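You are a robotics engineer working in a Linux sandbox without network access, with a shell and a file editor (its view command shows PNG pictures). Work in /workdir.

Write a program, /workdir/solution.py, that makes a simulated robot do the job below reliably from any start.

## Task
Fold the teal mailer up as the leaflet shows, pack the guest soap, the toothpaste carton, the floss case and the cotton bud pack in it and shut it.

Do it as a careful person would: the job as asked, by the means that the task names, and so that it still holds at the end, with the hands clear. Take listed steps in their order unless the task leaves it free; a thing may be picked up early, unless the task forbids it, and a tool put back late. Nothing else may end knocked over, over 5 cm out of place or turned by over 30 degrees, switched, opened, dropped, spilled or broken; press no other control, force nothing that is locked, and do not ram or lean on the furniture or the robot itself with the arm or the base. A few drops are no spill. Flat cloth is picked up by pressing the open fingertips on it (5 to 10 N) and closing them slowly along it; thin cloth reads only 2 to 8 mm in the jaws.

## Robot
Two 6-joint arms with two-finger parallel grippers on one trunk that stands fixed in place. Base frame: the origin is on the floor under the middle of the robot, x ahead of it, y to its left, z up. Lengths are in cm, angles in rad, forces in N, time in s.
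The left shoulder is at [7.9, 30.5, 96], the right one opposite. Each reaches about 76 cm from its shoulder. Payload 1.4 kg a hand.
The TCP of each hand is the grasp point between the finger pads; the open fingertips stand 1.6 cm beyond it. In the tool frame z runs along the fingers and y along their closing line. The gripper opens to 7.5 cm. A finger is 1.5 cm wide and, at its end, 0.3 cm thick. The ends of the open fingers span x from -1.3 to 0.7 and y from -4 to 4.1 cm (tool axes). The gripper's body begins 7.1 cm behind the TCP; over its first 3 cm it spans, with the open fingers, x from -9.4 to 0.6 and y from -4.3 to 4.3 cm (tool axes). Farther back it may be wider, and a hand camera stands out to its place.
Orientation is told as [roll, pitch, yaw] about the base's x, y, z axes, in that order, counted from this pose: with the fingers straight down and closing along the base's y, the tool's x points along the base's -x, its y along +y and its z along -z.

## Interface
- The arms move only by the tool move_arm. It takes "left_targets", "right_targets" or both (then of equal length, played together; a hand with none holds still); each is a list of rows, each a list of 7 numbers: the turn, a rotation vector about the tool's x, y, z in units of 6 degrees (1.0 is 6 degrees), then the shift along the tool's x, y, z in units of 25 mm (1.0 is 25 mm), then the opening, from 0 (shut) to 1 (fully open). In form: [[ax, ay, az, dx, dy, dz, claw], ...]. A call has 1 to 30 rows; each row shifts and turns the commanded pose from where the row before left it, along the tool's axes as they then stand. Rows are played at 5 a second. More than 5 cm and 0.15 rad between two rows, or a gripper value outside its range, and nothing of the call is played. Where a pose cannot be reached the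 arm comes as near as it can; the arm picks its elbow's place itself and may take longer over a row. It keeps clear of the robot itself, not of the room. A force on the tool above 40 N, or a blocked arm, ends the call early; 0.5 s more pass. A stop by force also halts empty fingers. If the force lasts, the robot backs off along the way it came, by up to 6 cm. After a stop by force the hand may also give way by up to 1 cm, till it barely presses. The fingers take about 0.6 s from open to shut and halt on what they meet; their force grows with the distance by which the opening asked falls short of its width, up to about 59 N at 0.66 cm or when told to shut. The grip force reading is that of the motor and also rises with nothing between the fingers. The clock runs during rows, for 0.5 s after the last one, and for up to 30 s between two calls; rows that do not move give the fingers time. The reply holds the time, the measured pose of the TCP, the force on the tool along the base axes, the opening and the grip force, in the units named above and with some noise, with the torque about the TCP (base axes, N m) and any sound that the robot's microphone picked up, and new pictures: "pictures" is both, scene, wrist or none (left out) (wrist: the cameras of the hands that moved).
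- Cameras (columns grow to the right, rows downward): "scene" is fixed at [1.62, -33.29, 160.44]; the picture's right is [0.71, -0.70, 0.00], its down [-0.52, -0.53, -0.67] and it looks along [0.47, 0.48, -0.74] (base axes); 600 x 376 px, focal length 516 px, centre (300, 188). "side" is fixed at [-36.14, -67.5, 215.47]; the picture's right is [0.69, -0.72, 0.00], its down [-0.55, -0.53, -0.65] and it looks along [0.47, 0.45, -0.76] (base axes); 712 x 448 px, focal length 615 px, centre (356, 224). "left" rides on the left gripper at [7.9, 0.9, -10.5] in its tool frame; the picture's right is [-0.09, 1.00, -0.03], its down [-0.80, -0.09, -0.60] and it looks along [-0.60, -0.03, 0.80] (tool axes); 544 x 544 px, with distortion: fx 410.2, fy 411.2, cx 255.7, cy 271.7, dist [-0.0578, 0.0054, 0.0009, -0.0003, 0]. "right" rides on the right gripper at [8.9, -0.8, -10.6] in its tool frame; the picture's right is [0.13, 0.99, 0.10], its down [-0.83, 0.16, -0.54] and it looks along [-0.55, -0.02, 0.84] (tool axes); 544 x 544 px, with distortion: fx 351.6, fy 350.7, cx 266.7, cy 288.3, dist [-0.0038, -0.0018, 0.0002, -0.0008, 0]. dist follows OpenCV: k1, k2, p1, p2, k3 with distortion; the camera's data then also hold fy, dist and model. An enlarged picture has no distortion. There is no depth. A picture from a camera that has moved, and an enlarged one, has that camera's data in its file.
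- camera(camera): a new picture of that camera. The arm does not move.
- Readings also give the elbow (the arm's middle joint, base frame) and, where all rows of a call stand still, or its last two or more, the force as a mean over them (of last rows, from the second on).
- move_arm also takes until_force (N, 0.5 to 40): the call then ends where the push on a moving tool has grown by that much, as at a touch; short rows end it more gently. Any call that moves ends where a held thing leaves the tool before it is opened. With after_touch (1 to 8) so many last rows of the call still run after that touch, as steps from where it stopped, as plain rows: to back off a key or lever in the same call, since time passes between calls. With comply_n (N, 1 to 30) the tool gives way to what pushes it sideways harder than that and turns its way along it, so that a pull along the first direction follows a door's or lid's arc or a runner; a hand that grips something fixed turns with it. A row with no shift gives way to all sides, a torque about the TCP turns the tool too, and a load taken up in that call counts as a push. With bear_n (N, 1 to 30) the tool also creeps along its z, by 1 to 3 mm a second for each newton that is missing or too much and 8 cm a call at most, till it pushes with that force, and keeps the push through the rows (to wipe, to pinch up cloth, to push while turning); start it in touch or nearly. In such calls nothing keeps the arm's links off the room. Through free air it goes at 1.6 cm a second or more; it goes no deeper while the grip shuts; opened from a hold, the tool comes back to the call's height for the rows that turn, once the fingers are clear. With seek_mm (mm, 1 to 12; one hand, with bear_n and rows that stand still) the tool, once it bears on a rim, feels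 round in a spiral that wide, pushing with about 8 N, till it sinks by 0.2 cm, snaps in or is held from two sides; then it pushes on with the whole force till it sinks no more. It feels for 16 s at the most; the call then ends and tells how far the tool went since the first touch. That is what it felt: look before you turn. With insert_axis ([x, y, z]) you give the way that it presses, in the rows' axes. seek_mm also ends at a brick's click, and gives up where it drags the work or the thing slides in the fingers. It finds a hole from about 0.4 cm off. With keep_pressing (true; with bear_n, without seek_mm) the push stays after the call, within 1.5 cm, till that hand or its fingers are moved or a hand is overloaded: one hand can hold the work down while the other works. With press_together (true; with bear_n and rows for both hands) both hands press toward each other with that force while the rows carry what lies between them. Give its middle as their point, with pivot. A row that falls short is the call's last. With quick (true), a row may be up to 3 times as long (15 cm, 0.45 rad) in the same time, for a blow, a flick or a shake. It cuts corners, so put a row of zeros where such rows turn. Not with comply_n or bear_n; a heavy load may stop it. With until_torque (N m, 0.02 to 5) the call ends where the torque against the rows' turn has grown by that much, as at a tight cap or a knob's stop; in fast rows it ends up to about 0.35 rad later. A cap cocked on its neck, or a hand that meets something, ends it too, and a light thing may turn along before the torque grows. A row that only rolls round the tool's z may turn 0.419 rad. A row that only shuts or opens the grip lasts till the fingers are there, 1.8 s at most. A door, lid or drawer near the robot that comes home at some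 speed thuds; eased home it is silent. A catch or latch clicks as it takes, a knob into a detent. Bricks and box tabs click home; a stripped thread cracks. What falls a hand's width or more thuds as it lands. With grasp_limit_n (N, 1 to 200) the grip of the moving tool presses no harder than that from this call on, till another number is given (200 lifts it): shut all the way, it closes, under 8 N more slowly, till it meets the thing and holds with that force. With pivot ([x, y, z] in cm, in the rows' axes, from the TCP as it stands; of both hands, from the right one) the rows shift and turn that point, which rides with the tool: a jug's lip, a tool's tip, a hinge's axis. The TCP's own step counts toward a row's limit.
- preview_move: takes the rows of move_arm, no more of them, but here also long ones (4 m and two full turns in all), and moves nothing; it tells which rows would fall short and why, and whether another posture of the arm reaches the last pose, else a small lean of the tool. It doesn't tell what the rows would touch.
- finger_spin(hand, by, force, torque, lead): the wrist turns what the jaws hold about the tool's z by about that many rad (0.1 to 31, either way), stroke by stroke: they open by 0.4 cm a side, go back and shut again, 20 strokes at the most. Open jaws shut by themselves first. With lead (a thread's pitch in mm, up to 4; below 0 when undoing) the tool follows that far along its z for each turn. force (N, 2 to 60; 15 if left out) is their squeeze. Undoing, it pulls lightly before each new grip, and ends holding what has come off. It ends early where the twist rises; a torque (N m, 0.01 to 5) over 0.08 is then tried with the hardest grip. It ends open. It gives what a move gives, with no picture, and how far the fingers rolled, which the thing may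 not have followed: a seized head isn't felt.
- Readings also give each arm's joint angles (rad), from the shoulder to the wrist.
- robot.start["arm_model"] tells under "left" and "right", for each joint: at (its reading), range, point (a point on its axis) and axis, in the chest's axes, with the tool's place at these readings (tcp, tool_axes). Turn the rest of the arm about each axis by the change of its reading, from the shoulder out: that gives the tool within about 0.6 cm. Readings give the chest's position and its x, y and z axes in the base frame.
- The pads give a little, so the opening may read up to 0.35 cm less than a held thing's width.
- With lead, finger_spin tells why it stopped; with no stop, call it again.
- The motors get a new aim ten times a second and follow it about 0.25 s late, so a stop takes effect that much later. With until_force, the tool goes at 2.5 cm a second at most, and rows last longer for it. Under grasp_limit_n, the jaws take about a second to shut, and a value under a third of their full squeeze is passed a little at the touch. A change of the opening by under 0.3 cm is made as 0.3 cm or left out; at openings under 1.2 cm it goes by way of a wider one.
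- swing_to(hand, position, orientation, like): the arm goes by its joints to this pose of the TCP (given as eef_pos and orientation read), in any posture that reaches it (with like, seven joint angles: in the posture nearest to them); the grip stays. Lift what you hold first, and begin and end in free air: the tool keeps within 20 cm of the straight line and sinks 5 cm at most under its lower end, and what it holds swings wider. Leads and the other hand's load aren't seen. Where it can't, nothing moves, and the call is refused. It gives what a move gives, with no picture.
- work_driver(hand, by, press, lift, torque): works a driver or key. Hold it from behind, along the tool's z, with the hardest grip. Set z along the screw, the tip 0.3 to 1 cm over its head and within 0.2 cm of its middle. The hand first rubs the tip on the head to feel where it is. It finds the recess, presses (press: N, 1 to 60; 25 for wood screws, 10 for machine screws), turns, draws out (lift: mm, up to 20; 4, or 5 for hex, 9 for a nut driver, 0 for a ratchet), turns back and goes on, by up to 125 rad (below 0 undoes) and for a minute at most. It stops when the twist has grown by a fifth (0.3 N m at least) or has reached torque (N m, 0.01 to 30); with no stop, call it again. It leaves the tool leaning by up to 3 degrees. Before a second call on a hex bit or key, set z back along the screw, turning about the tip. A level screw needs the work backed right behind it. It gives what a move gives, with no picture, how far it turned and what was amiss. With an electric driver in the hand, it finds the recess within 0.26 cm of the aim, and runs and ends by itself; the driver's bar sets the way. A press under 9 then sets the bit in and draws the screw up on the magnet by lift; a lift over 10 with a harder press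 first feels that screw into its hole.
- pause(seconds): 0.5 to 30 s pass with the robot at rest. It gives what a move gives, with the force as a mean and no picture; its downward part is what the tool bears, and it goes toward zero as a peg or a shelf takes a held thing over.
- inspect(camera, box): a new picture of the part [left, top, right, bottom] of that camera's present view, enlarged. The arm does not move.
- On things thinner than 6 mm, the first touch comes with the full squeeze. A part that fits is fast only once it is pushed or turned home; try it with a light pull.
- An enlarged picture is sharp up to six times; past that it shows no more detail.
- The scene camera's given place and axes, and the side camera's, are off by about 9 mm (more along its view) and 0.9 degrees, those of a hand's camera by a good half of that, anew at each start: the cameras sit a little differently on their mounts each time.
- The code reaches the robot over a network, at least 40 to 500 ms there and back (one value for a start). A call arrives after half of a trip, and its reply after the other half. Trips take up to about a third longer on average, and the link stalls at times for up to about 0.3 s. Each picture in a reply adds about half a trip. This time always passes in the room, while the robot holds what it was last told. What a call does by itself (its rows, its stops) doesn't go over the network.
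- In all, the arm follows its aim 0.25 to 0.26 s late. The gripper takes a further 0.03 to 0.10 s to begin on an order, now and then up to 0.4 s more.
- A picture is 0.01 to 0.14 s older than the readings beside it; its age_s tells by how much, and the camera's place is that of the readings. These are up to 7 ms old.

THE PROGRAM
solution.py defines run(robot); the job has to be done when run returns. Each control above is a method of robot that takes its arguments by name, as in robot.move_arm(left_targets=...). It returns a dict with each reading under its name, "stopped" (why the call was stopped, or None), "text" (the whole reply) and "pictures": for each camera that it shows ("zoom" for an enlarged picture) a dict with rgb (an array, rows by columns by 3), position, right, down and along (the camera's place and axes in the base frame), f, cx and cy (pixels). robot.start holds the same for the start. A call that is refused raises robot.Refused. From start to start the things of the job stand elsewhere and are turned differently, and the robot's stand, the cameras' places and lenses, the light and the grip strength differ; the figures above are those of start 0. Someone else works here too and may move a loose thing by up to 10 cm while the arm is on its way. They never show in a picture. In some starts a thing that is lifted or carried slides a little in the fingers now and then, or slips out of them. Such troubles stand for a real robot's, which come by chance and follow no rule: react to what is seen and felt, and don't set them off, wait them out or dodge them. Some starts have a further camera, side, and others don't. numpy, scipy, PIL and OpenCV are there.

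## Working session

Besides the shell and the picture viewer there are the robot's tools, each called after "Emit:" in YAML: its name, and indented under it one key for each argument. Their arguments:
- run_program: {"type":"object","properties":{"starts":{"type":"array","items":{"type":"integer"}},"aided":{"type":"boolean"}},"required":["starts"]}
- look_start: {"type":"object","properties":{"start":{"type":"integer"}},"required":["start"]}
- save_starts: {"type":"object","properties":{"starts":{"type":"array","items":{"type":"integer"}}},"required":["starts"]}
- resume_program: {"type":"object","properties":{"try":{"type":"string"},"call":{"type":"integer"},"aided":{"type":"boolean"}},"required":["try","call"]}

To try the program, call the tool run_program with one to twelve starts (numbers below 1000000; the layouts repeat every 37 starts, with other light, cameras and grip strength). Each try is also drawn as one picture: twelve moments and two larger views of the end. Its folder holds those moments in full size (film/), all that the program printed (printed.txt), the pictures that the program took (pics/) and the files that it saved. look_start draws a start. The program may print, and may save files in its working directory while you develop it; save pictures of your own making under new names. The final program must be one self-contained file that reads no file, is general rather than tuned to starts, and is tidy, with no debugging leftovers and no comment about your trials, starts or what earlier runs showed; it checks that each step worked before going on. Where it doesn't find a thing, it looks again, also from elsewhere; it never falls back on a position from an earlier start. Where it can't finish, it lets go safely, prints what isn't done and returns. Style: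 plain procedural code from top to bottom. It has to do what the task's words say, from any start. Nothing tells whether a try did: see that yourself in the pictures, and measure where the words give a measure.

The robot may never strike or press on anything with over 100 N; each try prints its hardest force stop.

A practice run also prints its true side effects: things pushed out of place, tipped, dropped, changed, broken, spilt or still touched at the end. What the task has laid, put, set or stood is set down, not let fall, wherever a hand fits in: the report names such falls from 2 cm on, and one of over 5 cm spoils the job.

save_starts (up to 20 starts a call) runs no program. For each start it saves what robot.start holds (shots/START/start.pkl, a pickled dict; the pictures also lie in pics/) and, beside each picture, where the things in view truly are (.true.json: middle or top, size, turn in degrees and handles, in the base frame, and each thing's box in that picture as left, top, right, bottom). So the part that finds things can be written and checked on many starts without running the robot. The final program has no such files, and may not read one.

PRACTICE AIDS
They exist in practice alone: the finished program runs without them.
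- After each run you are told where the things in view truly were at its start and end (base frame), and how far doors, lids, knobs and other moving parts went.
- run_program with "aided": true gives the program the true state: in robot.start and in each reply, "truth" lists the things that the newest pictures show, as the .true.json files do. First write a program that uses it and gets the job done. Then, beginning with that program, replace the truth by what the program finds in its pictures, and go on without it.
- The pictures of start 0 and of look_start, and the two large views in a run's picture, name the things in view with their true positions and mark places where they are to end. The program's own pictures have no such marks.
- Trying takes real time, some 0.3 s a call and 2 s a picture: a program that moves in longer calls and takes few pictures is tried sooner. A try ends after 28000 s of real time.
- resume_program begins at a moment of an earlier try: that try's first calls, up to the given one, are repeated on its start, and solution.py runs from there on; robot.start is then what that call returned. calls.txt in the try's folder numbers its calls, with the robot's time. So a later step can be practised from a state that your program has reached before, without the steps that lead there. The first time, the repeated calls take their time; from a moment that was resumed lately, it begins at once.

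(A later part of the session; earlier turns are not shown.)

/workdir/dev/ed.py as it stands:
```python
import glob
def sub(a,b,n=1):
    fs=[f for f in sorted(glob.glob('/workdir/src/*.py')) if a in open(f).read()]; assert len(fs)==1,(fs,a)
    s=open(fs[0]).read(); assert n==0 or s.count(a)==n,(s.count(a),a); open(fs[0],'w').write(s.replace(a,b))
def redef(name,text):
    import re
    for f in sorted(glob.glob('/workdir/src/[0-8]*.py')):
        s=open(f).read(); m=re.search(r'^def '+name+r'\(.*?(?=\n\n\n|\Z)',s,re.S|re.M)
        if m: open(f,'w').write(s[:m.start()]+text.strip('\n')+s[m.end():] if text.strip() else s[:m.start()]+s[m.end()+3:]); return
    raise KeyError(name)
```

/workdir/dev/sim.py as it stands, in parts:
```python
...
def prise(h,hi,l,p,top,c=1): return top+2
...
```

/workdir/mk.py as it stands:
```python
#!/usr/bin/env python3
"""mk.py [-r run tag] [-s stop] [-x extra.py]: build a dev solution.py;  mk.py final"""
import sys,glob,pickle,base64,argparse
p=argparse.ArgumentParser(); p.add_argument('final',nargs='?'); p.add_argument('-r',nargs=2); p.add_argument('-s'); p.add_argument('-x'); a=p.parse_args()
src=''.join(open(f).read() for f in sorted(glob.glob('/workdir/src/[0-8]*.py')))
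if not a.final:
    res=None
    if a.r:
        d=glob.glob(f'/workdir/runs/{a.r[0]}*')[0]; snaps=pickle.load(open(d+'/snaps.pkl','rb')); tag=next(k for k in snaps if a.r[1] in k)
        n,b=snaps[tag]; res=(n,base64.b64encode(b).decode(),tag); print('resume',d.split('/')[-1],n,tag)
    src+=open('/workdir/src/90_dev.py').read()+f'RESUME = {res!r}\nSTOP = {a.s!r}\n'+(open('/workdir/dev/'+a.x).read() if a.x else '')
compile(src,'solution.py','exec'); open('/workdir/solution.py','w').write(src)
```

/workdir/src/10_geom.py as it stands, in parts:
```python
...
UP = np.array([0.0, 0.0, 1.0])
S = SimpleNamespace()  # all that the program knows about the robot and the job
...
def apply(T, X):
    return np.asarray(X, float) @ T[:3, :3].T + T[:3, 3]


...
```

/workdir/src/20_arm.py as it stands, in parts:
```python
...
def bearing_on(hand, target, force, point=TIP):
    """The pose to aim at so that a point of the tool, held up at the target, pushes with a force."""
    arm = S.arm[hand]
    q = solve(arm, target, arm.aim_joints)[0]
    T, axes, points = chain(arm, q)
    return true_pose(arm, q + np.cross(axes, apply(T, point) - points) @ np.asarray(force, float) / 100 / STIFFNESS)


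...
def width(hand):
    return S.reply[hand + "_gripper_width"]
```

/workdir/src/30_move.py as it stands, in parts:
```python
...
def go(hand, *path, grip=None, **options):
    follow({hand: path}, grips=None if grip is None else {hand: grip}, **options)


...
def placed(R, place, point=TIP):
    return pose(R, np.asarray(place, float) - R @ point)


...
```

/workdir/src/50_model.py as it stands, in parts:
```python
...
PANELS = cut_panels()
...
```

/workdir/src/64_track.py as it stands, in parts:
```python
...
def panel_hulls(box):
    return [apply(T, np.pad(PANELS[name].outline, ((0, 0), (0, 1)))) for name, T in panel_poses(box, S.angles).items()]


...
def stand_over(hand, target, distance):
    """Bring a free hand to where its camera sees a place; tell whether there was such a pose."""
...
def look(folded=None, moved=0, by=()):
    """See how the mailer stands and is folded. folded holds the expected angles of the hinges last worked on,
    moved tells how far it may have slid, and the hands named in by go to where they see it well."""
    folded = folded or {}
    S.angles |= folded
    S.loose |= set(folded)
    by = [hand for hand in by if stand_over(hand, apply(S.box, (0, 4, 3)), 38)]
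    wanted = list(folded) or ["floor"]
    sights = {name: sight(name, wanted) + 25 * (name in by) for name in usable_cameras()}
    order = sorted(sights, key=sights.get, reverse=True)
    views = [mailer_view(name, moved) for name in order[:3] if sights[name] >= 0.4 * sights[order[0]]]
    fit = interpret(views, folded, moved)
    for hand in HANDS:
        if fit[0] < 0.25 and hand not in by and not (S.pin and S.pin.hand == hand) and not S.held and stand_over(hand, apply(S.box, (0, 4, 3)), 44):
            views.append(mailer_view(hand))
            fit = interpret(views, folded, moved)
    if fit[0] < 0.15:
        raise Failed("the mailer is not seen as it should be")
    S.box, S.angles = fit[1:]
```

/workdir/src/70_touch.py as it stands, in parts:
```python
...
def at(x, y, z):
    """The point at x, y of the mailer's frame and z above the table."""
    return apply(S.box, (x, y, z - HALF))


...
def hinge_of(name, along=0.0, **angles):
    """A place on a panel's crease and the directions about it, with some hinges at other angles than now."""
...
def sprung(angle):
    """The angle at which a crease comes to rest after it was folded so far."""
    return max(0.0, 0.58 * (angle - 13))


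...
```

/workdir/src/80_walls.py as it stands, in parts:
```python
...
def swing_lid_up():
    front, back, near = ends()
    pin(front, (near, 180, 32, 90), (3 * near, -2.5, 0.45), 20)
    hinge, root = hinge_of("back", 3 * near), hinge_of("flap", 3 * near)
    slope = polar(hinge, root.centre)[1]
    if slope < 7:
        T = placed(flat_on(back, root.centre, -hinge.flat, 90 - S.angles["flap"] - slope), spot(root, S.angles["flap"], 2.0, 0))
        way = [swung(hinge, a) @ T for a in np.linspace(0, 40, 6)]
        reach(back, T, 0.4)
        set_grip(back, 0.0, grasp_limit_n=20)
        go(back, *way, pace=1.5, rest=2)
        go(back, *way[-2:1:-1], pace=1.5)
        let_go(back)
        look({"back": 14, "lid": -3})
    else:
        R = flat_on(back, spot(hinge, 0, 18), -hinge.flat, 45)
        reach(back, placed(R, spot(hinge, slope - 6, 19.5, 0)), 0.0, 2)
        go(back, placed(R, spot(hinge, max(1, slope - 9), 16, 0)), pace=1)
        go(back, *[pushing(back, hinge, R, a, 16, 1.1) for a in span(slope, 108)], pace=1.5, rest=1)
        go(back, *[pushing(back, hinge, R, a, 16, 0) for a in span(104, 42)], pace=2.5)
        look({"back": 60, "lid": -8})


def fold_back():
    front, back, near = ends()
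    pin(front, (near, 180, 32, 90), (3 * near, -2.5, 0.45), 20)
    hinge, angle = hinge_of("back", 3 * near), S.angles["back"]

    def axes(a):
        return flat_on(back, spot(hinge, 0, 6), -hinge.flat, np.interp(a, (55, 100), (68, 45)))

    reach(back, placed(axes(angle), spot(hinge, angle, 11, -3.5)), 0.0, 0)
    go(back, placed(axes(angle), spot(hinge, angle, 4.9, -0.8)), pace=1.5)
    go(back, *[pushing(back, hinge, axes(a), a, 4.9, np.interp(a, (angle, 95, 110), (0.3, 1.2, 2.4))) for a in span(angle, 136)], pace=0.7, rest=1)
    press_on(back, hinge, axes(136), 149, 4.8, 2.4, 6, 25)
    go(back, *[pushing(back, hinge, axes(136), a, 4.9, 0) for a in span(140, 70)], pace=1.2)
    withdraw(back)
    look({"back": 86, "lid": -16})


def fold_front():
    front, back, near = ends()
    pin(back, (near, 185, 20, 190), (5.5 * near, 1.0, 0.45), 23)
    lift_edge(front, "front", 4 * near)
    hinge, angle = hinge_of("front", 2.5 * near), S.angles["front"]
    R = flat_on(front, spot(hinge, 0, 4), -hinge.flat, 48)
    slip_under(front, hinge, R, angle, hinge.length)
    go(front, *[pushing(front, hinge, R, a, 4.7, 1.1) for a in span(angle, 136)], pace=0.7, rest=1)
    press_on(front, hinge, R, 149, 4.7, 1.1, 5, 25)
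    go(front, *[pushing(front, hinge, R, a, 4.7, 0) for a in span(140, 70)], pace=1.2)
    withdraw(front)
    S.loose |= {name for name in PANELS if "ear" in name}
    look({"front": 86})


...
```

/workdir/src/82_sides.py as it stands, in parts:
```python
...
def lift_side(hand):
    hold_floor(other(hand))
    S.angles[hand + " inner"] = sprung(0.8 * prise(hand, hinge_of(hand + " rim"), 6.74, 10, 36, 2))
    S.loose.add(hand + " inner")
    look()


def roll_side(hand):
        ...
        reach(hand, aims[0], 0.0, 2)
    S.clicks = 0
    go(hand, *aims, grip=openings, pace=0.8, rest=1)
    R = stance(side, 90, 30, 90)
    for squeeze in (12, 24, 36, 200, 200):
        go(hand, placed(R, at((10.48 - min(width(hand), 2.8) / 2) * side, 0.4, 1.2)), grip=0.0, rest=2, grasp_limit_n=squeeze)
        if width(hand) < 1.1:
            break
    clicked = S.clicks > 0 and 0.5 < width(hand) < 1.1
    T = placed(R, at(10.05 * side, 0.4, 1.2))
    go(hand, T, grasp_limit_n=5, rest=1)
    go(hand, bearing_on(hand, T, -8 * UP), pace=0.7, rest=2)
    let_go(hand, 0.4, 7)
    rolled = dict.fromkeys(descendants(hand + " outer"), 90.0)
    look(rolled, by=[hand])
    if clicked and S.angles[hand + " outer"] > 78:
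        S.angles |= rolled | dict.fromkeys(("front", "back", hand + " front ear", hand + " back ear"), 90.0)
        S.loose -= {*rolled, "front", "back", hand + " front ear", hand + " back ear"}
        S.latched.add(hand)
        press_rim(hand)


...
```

View /workdir/m.png

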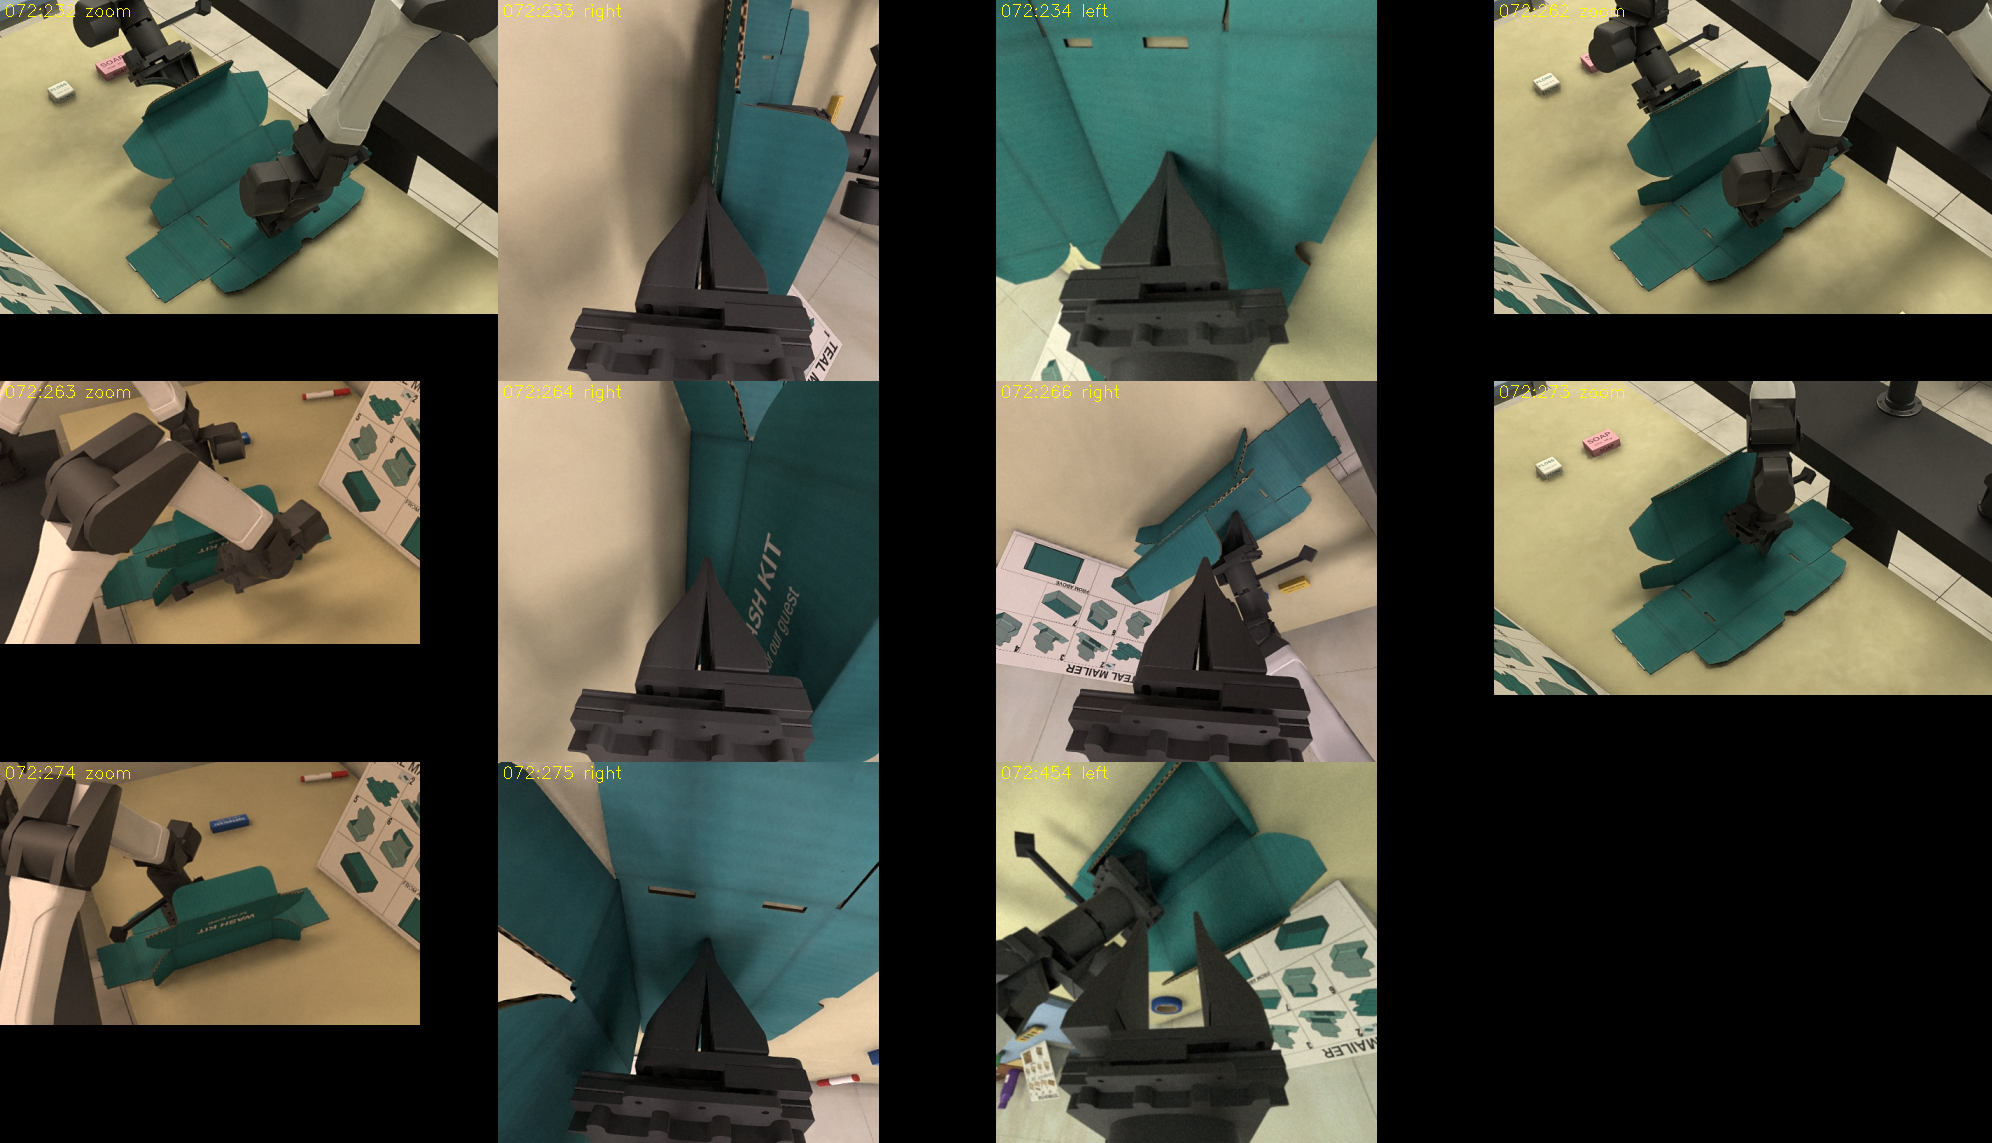

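```bash
cd /workdir; python3 - <<'EOF'
exec(open('/workdir/dev/ed.py').read())
sub('''    clicked = S.clicks > 0 and 0.5 < width(hand) < 1.1
    T = placed(R, at(10.05 * side, 0.4, 1.2))
    go(hand, T, grasp_limit_n=5, rest=1)
    go(hand, bearing_on(hand, T, -8 * UP), pace=0.7, rest=2)
''','''    T = placed(R, at(10.05 * side, 0.4, 1.2))
    go(hand, T, grasp_limit_n=5, rest=1)
    go(hand, bearing_on(hand, T, -8 * UP), pace=0.7, rest=2)
    closed = 0.5 < width(hand) < 1.1
''')
sub("    if clicked and S.angles[hand + \" outer\"] > 78:","    if closed and S.angles[hand + \" outer\"] > (70 if S.clicks else 82):")
sub('''    look({"back": 86, "lid": -16})''','''    look({"back": 87, "lid": -20, "left back ear": -20, "right back ear": -20}, by=[back])''')
sub('''        look({"back": 60, "lid": -8})''','''        look({"back": 47})''')
sub('''    S.loose |= {name for name in PANELS if "ear" in name}
    look({"front": 86})''','''    S.loose |= {"left front ear", "right front ear"}
    look({"front": 86}, by=[front])''')
sub('''sprung(0.8 * prise(hand, hinge_of(hand + " rim"), 6.74, 10, 36, 2))''','''sprung(0.63 * prise(hand, hinge_of(hand + " rim"), 6.74, 10, 42, 2))''')
sub('''    by = [hand for hand in by if stand_over(hand, apply(S.box, (0, 4, 3)), 38)]
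    wanted = list(folded) or ["floor"]
''','''    wanted = list(folded) or ["floor"]
    centre = np.mean([hull.mean(0) for name, hull in zip(PANELS, panel_hulls(S.box)) if name in ("floor", "back", *wanted[:2])], 0)
    by = [hand for hand in by if stand_over(hand, centre, 40)]
''')
sub("stand_over(hand, apply(S.box, (0, 4, 3)), 44)","stand_over(hand, centre, 45)")
EOF
./mk.py
```

```text
(no output)
```

Emit:
run_program:
  starts: [12,2,13,7]
  aided: true

```text
start 12: the program ran to its end; ended at 1195 s after 672 calls; force stops 0; side effects: none; picture: runs/073_start12/film.png
truly, at the start (base frame, cm): teal mailer middle [43.4, -0.2, 73.6], turned -156.0 degrees; guest soap middle [31.8, -34.0, 74.5], turned 145.0 degrees; teal mailer inside top [43.6, -0.6, 73.8], turned -156.0 degrees; toothpaste carton middle [44.9, 27.2, 74.5], turned 177.0 degrees; floss case middle [40.2, -30.4, 74.3], turned -172.0 degrees; cotton bud pack middle [28.5, 38.1, 74.4], turned 172.0 degrees; teal mailer right front ear middle [28.3, 2.8, 73.6], turned to -0.0 degrees (shut 90.0, open 0.0); teal mailer front wall middle [39.8, 8.0, 73.6], turned to 0.0 degrees (shut 90.0, open 0.0); teal mailer right back ear middle [35.4, -13.3, 73.6], turned to 0.0 degrees (shut 90.0, open 0.0); teal mailer right wall top middle [28.0, -6.9, 73.6], turned to 0.0 degrees (shut 90.0, open 0.0); teal mailer right outer wall middle [31.1, -5.6, 73.6], turned to -0.0 degrees (shut 90.0, open 0.0); teal mailer right inner wall middle [25.0, -8.3, 73.6], turned to 0.0 degrees (shut 90.0, open 0.0); teal mailer right lid wing middle [40.1, -21.1, 73.6], turned to 0.0 degrees (shut 90.0, open 0.0); teal mailer back wall middle [47.0, -8.4, 73.6], turned to -0.0 degrees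 (shut 90.0, open 0.0); teal mailer left front ear middle [51.4, 13.0, 73.6], turned to -0.0 degrees (shut 90.0, open 0.0); teal mailer lid middle [50.5, -16.4, 73.6], turned to -0.0 degrees (shut 90.0, open 0.0)
truly, at the end (base frame, cm): teal mailer middle [41.1, 0.5, 73.6], turned -87.0 degrees; guest soap middle [28.8, -42.1, 74.5], turned 146.0 degrees; teal mailer inside top [41.5, 0.5, 73.8], turned -87.0 degrees; toothpaste carton middle [54.7, 40.5, 74.5], turned 180.0 degrees; floss case middle [41.3, -40.5, 74.3], turned 179.0 degrees; cotton bud pack middle [40.9, 40.7, 74.4], turned -180.0 degrees
truly, parts that move: teal mailer right front ear turns from 90 (shut) to 0 (open) degrees: -0 at the start, -27.2 to 172 on the way, 89.5 at the end; teal mailer front wall turns from 90 (shut) to 0 (open) degrees: 0 at the start, 0 to 146.1 on the way, 89.4 at the end; teal mailer right back ear turns from 90 (shut) to 0 (open) degrees: 0 at the start, -61.9 to 172 on the way, 89.5 at the end; teal mailer right wall top turns from 90 (shut) to 0 (open) degrees: 0 at the start, -0.3 to 99 on the way, 94.9 at the end; teal mailer right outer wall turns from 90 (shut) to 0 (open) degrees: -0 at the start, -0 to 90.5 on the way, 89.6 at the end; teal mailer right inner wall turns from 90 (shut) to 0 (open) degrees: 0 at the start, 0 to 108.6 on the way, 85.5 at the end; teal mailer right lid wing turns from 90 (shut) to 0 (open) degrees: 0 at the start, 0 to 0.1 on the way, 0.1 at the end; teal mailer back wall turns from 90 (shut) to 0 (open) degrees: -0 at the start, -0 to 155.9 on the way, 89.3 at the end
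Not finished: could not pack the guest soap: a move was cut short: row 3 (row 3: the arm would meet the robot's body; short by 0.5 cm and 0.0 rad). The steps after that are not done either.
calls 672 pics 186 real 1471 retries ['turn the mailer', 'pack the guest soap', 'pack the guest soap', 'pack the guest soap', 'pack the guest soap', 'pack the guest soap', 'pack the guest soap']

start 2: the program ran to its end; ended at 711 s after 363 calls; force stops 0; side effects: none; picture: runs/073_start2/film.png
truly, at the start (base frame, cm): teal mailer middle [44.3, 0.1, 73.8], turned -86.0 degrees; guest soap middle [57.4, 19.9, 74.6], turned 105.0 degrees; teal mailer inside top [44.7, 0.2, 73.9], turned -86.0 degrees; toothpaste carton middle [43.6, 29.6, 74.6], turned 152.0 degrees; floss case middle [37.9, -30.4, 74.5], turned 31.0 degrees; cotton bud pack middle [35.0, -24.1, 74.5], turned -172.0 degrees; teal mailer left front ear middle [34.6, 12.1, 73.8], turned to -0.0 degrees (shut 90.0, open 0.0); teal mailer front wall middle [35.4, -0.5, 73.8], turned to 0.0 degrees (shut 90.0, open 0.0); teal mailer right front ear middle [36.3, -13.0, 73.8], turned to -0.0 degrees (shut 90.0, open 0.0); teal mailer left outer wall middle [43.3, 13.5, 73.8], turned to -0.0 degrees (shut 90.0, open 0.0); teal mailer left wall top middle [43.1, 16.9, 73.8], turned to 0.0 degrees (shut 90.0, open 0.0); teal mailer left inner wall middle [42.9, 20.2, 73.8], turned to 0.0 degrees (shut 90.0, open 0.0); teal mailer right outer wall middle [45.2, -13.2, 73.8], turned to -0.0 degrees (shut 90.0, open 0.0); teal mailer right wall top middle [45.4, -16.6, 73.8], turned to 0.0 degrees (shut 90.0, open 0.0); teal mailer right inner wall middle [45.6, -19.9, 73.8], turned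 to 0.0 degrees (shut 90.0, open 0.0); teal mailer left back ear middle [52.2, 13.3, 73.8], turned to 0.0 degrees (shut 90.0, open 0.0)
truly, at the end (base frame, cm): teal mailer middle [40.0, -7.7, 73.8], turned 0.0 degrees; guest soap middle [55.0, 40.4, 74.6], turned 179.0 degrees; teal mailer inside top [40.0, -7.3, 73.9], turned 0.0 degrees; toothpaste carton middle [41.0, 40.5, 74.6], turned -180.0 degrees; floss case middle [54.0, -40.2, 74.5], turned 1.0 degrees; cotton bud pack middle [41.6, -40.4, 74.5], turned 180.0 degrees; teal mailer left front ear middle [27.3, -16.4, 74.3], turned to -0.0 degrees (shut 90.0, open 0.0)
truly, parts that move: teal mailer left front ear turns from 90 (shut) to 0 (open) degrees: -0 at the start, -0 to -0 on the way, -0 at the end; teal mailer front wall turns from 90 (shut) to 0 (open) degrees: 0 at the start, 0 to 30.4 on the way, 10.4 at the end; teal mailer right front ear turns from 90 (shut) to 0 (open) degrees: -0 at the start, -0 to -0 on the way, 0 at the end; teal mailer left outer wall turns from 90 (shut) to 0 (open) degrees: -0 at the start, -0.1 to 0.1 on the way, 0 at the end; teal mailer left wall top turns from 90 (shut) to 0 (open) degrees: 0 at the start, 0 to 0 on the way, -0 at the end; teal mailer left inner wall turns from 90 (shut) to 0 (open) degrees: 0 at the start, 0 to 0 on the way, -0 at the end; teal mailer right outer wall turns from 90 (shut) to 0 (open) degrees: -0 at the start, -0 to 0.1 on the way, 0.1 at the end; teal mailer right wall top turns from 90 (shut) to 0 (open) degrees: 0 at the start, 0 to 0 on the way, -0 at the end
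Not finished: could not raise the lid: the left hand cannot reach [37.7 10.1 88.1]. The steps after that are not done either.
calls 363 pics 101 real 746 retries []

start 13: the program ran to its end; ended at 978 s after 416 calls; force stops 0; side effects: none; picture: runs/073_start13/film.png
truly, at the start (base frame, cm): teal mailer middle [38.6, -5.8, 73.5], turned -102.0 degrees; guest soap middle [58.6, 24.4, 74.3], turned 3.0 degrees; teal mailer inside top [39.0, -5.9, 73.6], turned -102.0 degrees; toothpaste carton middle [52.8, -42.7, 74.3], turned 146.0 degrees; floss case middle [55.1, -30.3, 74.2], turned 95.0 degrees; cotton bud pack middle [34.8, 28.8, 74.2], turned 159.0 degrees; teal mailer left front ear middle [32.6, 8.4, 73.5], turned to -0.0 degrees (shut 90.0, open 0.0); teal mailer front wall middle [29.9, -4.0, 73.5], turned to 0.0 degrees (shut 90.0, open 0.0); teal mailer left outer wall middle [41.4, 7.3, 73.5], turned to -0.0 degrees (shut 90.0, open 0.0); teal mailer left wall top middle [42.1, 10.6, 73.5], turned to 0.0 degrees (shut 90.0, open 0.0); teal mailer left inner wall middle [42.7, 13.9, 73.5], turned to 0.0 degrees (shut 90.0, open 0.0); teal mailer right inner wall middle [34.4, -25.5, 73.5], turned to 0.0 degrees (shut 90.0, open 0.0); teal mailer left back ear middle [49.8, 4.7, 73.5], turned to 0.0 degrees (shut 90.0, open 0.0); teal mailer right front ear middle [27.4, -16.3, 73.5], turned to -0.0 degrees (shut 90.0, open 0.0); teal mailer back wall middle [47.4, -7.6, 73.5], turned to -0.0 degrees (shut 90.0, open 0.0); teal mailer right wall top middle [35.1, -22.2, 73.5], turned to 0.0 degrees (shut 90.0, open 0.0)
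truly, at the end (base frame, cm): teal mailer middle [37.9, 3.5, 73.5], turned -175.0 degrees; guest soap middle [55.9, 40.5, 74.3], turned 0.0 degrees; teal mailer inside top [37.9, 3.1, 73.6], turned -175.0 degrees; toothpaste carton middle [52.8, -42.7, 74.3], turned 146.0 degrees; floss case middle [40.2, -40.7, 74.2], turned 90.0 degrees; cotton bud pack middle [41.7, 40.4, 74.2], turned 180.0 degrees
truly, parts that move: teal mailer left front ear turns from 90 (shut) to 0 (open) degrees: -0 at the start, -0 to -0 on the way, -0 at the end; teal mailer front wall turns from 90 (shut) to 0 (open) degrees: 0 at the start, 0 to 23.7 on the way, 7.5 at the end; teal mailer left outer wall turns from 90 (shut) to 0 (open) degrees: -0 at the start, -0 to -0 on the way, 0 at the end; teal mailer left wall top turns from 90 (shut) to 0 (open) degrees: 0 at the start, 0 to 0 on the way, -0 at the end; teal mailer left inner wall turns from 90 (shut) to 0 (open) degrees: 0 at the start, 0 to 0 on the way, 0 at the end; teal mailer right inner wall turns from 90 (shut) to 0 (open) degrees: 0 at the start, 0 to 0 on the way, -0 at the end; teal mailer left back ear turns from 90 (shut) to 0 (open) degrees: 0 at the start, -36.3 to 0 on the way, -18.7 at the end; teal mailer right front ear turns from 90 (shut) to 0 (open) degrees: -0 at the start, -0 to -0 on the way, -0 at the end
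Not finished: could not fold the front wall: a move was cut short: row 9 (row 9: the arm would meet the robot's body; short by 0.8 cm and 0.017 rad). The steps after that are not done either.
calls 416 pics 118 real 1064 retries ['fold the front wall', 'fold the front wall', 'fold the front wall']

start 7: the program ran to its end; ended at 1627 s after 859 calls; force stops 1, the hardest at 68 N; side effects: none; picture: runs/073_start7/film.png
truly, at the start (base frame, cm): teal mailer middle [53.6, 22.6, 74.5], turned 102.0 degrees; guest soap middle [31.4, 46.7, 75.3], turned 175.0 degrees; teal mailer inside top [53.2, 22.5, 74.6], turned 102.0 degrees; toothpaste carton middle [42.5, 53.1, 75.3], turned 51.0 degrees; floss case middle [45.2, -21.1, 75.2], turned 87.0 degrees; cotton bud pack middle [58.1, -30.1, 75.2], turned 29.0 degrees; teal mailer right lid wing middle [33.8, 30.3, 74.5], turned to 0.0 degrees (shut 90.0, open 0.0); teal mailer right back ear middle [42.4, 33.2, 74.5], turned to 0.0 degrees (shut 90.0, open 0.0); teal mailer lid middle [36.2, 19.1, 74.5], turned to -0.0 degrees (shut 90.0, open 0.0); teal mailer back wall middle [44.8, 20.8, 74.5], turned to -0.0 degrees (shut 90.0, open 0.0); teal mailer tuck flap middle [28.0, 17.4, 74.5], turned to -0.0 degrees (shut 90.0, open 0.0); teal mailer right outer wall middle [50.9, 35.7, 74.5], turned to -0.0 degrees (shut 90.0, open 0.0); teal mailer right wall top middle [50.3, 39.1, 74.5], turned to 0.0 degrees (shut 90.0, open 0.0); teal mailer right inner wall middle [49.6, 42.3, 74.5], turned to 0.0 degrees (shut 90.0, open 0.0); teal mailer left lid wing middle [38.4, 7.8, 74.5], turned to 0.0 degrees (shut 90.0, open 0.0); teal mailer right front ear middle [59.7, 36.7, 74.5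], turned to -0.0 degrees (shut 90.0, open 0.0)
truly, at the end (base frame, cm): teal mailer middle [40.9, -0.8, 74.5], turned -91.0 degrees; guest soap middle [43.4, 3.5, 75.6], turned 91.0 degrees; teal mailer inside top [41.3, -0.8, 74.6], turned -91.0 degrees; toothpaste carton middle [38.7, 2.3, 75.6], turned -91.0 degrees; floss case middle [37.8, -5.5, 75.5], turned 180.0 degrees; cotton bud pack middle [44.3, -4.3, 75.5], turned 87.0 degrees
truly, parts that move: teal mailer right lid wing turns from 90 (shut) to 0 (open) degrees: 0 at the start, 0 to 172 on the way, 93.2 at the end; teal mailer right back ear turns from 90 (shut) to 0 (open) degrees: 0 at the start, -42.4 to 167.6 on the way, 89.5 at the end; teal mailer lid turns from 90 (shut) to 0 (open) degrees: -0 at the start, -43.1 to 76.2 on the way, 45.7 at the end; teal mailer back wall turns from 90 (shut) to 0 (open) degrees: -0 at the start, -0 to 150.3 on the way, 91 at the end; teal mailer tuck flap turns from 90 (shut) to 0 (open) degrees: -0 at the start, -0 to 133 on the way, 76.8 at the end; teal mailer right outer wall turns from 90 (shut) to 0 (open) degrees: -0 at the start, -0.1 to 90.4 on the way, 89.6 at the end; teal mailer right wall top turns from 90 (shut) to 0 (open) degrees: 0 at the start, -0.3 to 99.2 on the way, 93.5 at the end; teal mailer right inner wall turns from 90 (shut) to 0 (open) degrees: 0 at the start, 0 to 108.2 on the way, 85.8 at the end
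Not finished: could not tuck the flap in: it does not come right. The steps after that are not done either.
calls 859 pics 244 real 2116 retries ['turn the mailer', 'pack the guest soap', 'pack the guest soap', 'pack the guest soap', 'pack the guest soap', 'pack the guest soap', 'tuck the flap in', 'tuck the flap in', 'tuck the flap in']
```

```bash
cd /workdir; ls runs | tail -4
```

```text
073_start12
073_start13
073_start2
073_start7
```

```bash
cd /workdir; sed -n '/turn the mailer#1/,$p' runs/073_start7/log.txt | cut -c1-210
```

```text
== turn the mailer#1: call 347 t=665.1
   look[353-354] scsi q0.60 at 41.4,5.3,180 moved 0.2,-0.0,0 err -0.0,0.1,1 
   look[362-365] lesisc q0.59 at 41.2,1.1,-109 moved -0.1,0.1,-1 err -0.1,0.0,0 
== turn the mailer#2: call 365 t=711.3
   look[367-368] sisc q0.58 at 41.1,1.3,-109 moved -0.2,-0.1,0 err -0.1,0.3,0 
   look[377-380] lesisc q0.58 at 41.3,0.2,-90 moved -0.2,0.3,-0 err 0.1,0.1,-0 
== fold the right back ear#1: call 380 t=743.2
   look[384-386] siscle q0.59 at 41.2,0.2,-90 moved 0.0,-0.1,-0 err -0.1,0.1,-0 
   look[393-394] siri q0.59 at 41.4,-0.1,-90 moved 0.2,0.2,0 err 0.1,-0.1,-0 RbackE=88/89
== fold the right front ear#1: call 394 t=773.0
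   look[401-402] risi q0.60 at 42.0,0.6,-86 moved -0.7,0.7,4 err -0.1,-0.0,1 RfrontE=95/94 LfrontE=-6/-10
== fold the left back ear#1: call 402 t=791.6
   look[409-411] siscri q0.57 at 42.0,0.7,-86 moved -0.1,-0.1,0 err -0.0,0.1,1 RfrontE=95/87
   look[418-420] sclesi q0.61 at 42.1,0.9,-86 moved -0.2,0.1,-0 err 0.0,0.2,1 RfrontE=95/87 LbackE=93/92
== fold the left front ear#1: call 420 t=829.6
   look[427-429] siscle q0.61 at 42.0,0.7,-86 moved 0.2,-0.1,0 err -0.1,0.1,1 RfrontE=95/87 LfrontE=93/92
== lift the left side#1: call 429 t=851.1
   prise 46
   look[447-449] siscle q0.62 at 42.0,0.8,-86 moved -0.1,0.1,-0 err 0.0,0.2,1 RfrontE=95/87
== lock the left side#1: call 449 t=877.1
   look[457-459] scsile q0.59 at 42.0,0.8,-87 moved 0.0,0.0,-0 err 0.0,0.1,0 back=87/88 RfrontE=95/87 LfrontE=96/92
   look[467-469] scsile q0.57 at 42.1,0.7,-87 moved 0.0,0.0,0 err 0.0,0.1,0 front=86/86 RfrontE=95/86
  ~~ 479 click, click
   look[483-486] sclesi q0.55 at 42.1,0.7,-87 moved 0.1,0.1,-0 err 0.1,0.0,0 Louter=90 Lrim=28 Linner=145/99
== lift the right side#1: call 491 t=951.4
   look[498-500] scsile q0.52 at 41.9,0.6,-87 moved 0.0,-0.2,-0 err 0.0,0.1,-0 
   prise 47
   look[516-518] siscri q0.41 at 41.9,0.5,-87 moved 0.2,-0.1,-0 err -0.0,-0.2,-0 
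== lock the right side#1: call 518 t=994.6
  ~~ 528 click, click
   look[532-535] riscsi q0.46 at 41.9,0.8,-87 moved -0.4,0.0,-0 err -0.0,0.2,1 Router=90 Rrim=80 Rinner=107/99
== pack the guest soap#1: call 540 t=1039.5
   look[545-548] lescsi q0.54 at 41.8,1.0,-87 moved -0.1,-0.1,-0 err -0.0,0.1,1 Rrim=90/94
   sight[550] True soap 31.6,47.5,-4 err -0.1,0.3,1
  !! 554 stopped in row 19 (left hand): the held thing left the tool; the commanded pose is now the measured one []
  FAILED 554 Failed('a move was cut short: stopped in row 19 (left hand): the held thing left the tool; the commanded pose is now the measured one') ['pack:1964', 'carry_to:1528', 'bring:1518', 'go:299', 'follo
   look[564-565] scsi q0.56 at 41.7,1.1,-87 moved -0.1,-0.1,-0 err -0.1,0.2,1 lid=-21 flap=68
== pack the guest soap#2: call 565 t=1088.8
   look[566-569] lescsi q0.55 at 41.7,0.9,-87 moved 0.2,0.0,0 err -0.1,0.0,1 Rrim=90/94
   found[588] soap 41.0,25.3,-76 err -0.2,0.2,1
   sight[588] False soap 41.0,25.3,-76 err -0.2,0.2,1
== pack the guest soap#3: call 588 t=1133.9
   look[589-592] lescsi q0.54 at 41.7,0.9,-87 moved 0.0,-0.0,0 err -0.1,0.0,1 Rrim=90/94
   sight[594] True soap 41.0,25.1,-77 err -0.1,-0.0,0
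  !! 599 stopped in row 18 (left hand): the held thing left the tool; the commanded pose is now the measured one []
  FAILED 599 Failed('a move was cut short: stopped in row 18 (left hand): the held thing left the tool; the commanded pose is now the measured one') ['pack:1959', 'set_aside:1598', 'lay_down:1540', 'carry_to:15
   look[609-610] scsi q0.55 at 41.7,1.1,-87 moved -0.2,-0.0,-0 err -0.1,0.2,1 lid=-20 flap=67
== pack the guest soap#4: call 610 t=1170.5
   look[611-614] lescsi q0.54 at 41.7,0.9,-87 moved 0.2,0.1,0 err -0.1,0.0,1 Rrim=90/94
   found[633] soap 41.9,38.9,-10 err -0.1,0.3,2
   sight[633] False soap 41.9,38.9,-10 err -0.1,0.3,2
== pack the guest soap#5: call 633 t=1213.9
   look[634-637] lescsi q0.54 at 41.8,0.9,-87 moved 0.0,0.0,0 err -0.1,0.0,1 Rrim=90/94
   sight[639] True soap 41.8,38.8,-11 err -0.2,0.3,1
   sight[647] True soap 42.0,41.0,0 err -0.1,0.3,-0
== pack the guest soap#6: call 647 t=1238.9
   look[648-651] lescsi q0.54 at 41.8,0.9,-87 moved -0.0,0.0,0 err -0.0,0.0,1 Rrim=90/94
   sight[653] True soap 42.0,41.0,0 err -0.1,0.3,-0
   look[663-666] lescsi q0.55 at 41.9,0.9,-87 moved -0.1,0.1,-0 err 0.0,0.2,1 Rrim=90/94
   sight[667] True soap 44.3,5.1,-86 err 0.4,-0.1,1
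== pack the toothpaste carton#1: call 667 t=1273.2
   look[668-671] lescsi q0.54 at 41.9,1.0,-87 moved -0.0,0.0,-0 err 0.1,0.2,1 Rrim=90/94
   sight[673] True carton 42.4,54.0,52 err -0.4,0.4,1
   look[684-687] lescsi q0.54 at 42.1,0.8,-87 moved 0.2,0.2,0 err -0.0,0.0,1 Rrim=90/94
   sight[688] True carton 40.1,3.5,-87 err 0.2,-0.2,0
== pack the floss case#1: call 688 t=1308.5
   look[690-693] risisc q0.55 at 42.1,0.9,-87 moved -0.1,-0.0,-0 err -0.0,0.2,1 Rrim=90/94 Rinner=91/86
   sight[695] True case 42.3,-41.1,0 err 0.2,-0.6,1
   look[705-708] risisc q0.55 at 42.1,0.9,-87 moved 0.0,0.0,0 err -0.0,0.1,-0 Rrim=90/94 Rinner=91/86
   sight[709] True case 41.2,-4.2,91 err 0.1,-0.1,-0
== pack the cotton bud pack#1: call 709 t=1351.7
   look[710-713] risisc q0.55 at 42.1,0.9,-87 moved -0.0,0.0,-0 err 0.0,0.2,-0 Rrim=90/94 Rinner=91/86
   sight[716] True bud 54.0,-40.5,0 err 0.5,-0.4,1
   look[728-731] risisc q0.55 at 42.4,0.9,-86 moved 0.0,0.3,1 err -0.0,0.2,1 Rrim=90/94 Rinner=91/86
   sight[732] True bud 46.5,-2.3,91 err 0.4,0.3,-0
== fold the right wing#1: call 732 t=1389.7
   look[739-741] scsile q0.48 at 41.9,0.3,-88 moved -0.3,0.9,2 err 0.1,0.1,-0 Rrim=90/94 Rinner=90/86
   look[748-750] scsiri q0.47 at 41.8,0.3,-88 moved 0.0,-0.0,-0 err 0.1,0.1,-0 Rrim=90/94 Rwing=93/93
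== fold the left wing#1: call 750 t=1430.7
   look[760-762] siscri q0.46 at 41.2,0.0,-90 moved -0.0,0.2,0 err -0.2,0.2,0 Rrim=90/94 Rinner=90/86
   look[769-771] lescsi q0.53 at 41.5,-0.1,-90 moved 0.1,0.3,0 err 0.2,0.1,0 Rrim=90/94 Rinner=90/86 Lwing=93/93
== crease the lid#1: call 771 t=1474.1
   look[779-781] scsile q0.50 at 41.3,0.1,-90 moved -0.1,-0.2,-0 err -0.1,0.2,0 Rrim=90/94
   look[789-791] silesc q0.47 at 41.1,-0.1,-90 moved 0.1,-0.1,-0 err -0.2,0.1,0 lid=46/46
== tuck the flap in#1: call 791 t=1520.4
   look[802-805] riscle q0.39 at 41.4,-0.2,-90 moved 0.1,0.2,-0 err 0.1,-0.0,-0 lid=46/46 flap=87/77 Rrim=90/94 Lwing=89/93
== tuck the flap in#2: call 805 t=1540.3
   look[817-820] riscle q0.44 at 41.5,-0.2,-90 moved 0.0,0.2,0 err 0.2,-0.1,0 lid=46/46 flap=75/77 Rrim=90/94 Lwing=89/93
== tuck the flap in#3: call 820 t=1561.9
  !! 830 stopped in row 3 (right hand): the held thing left the tool; the commanded pose is now the measured one []
   look[832-835] rilesc q0.43 at 41.6,-0.3,-90 moved 0.1,0.0,0 err 0.3,-0.0,0 lid=45/46 flap=77/77 Rrim=90/94
== tuck the flap in#4: call 835 t=1585.1
   look[846-849] rilesc q0.42 at 41.5,-0.3,-91 moved 0.1,-0.1,-1 err 0.3,-0.0,0 lid=45/46 flap=74/77
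```

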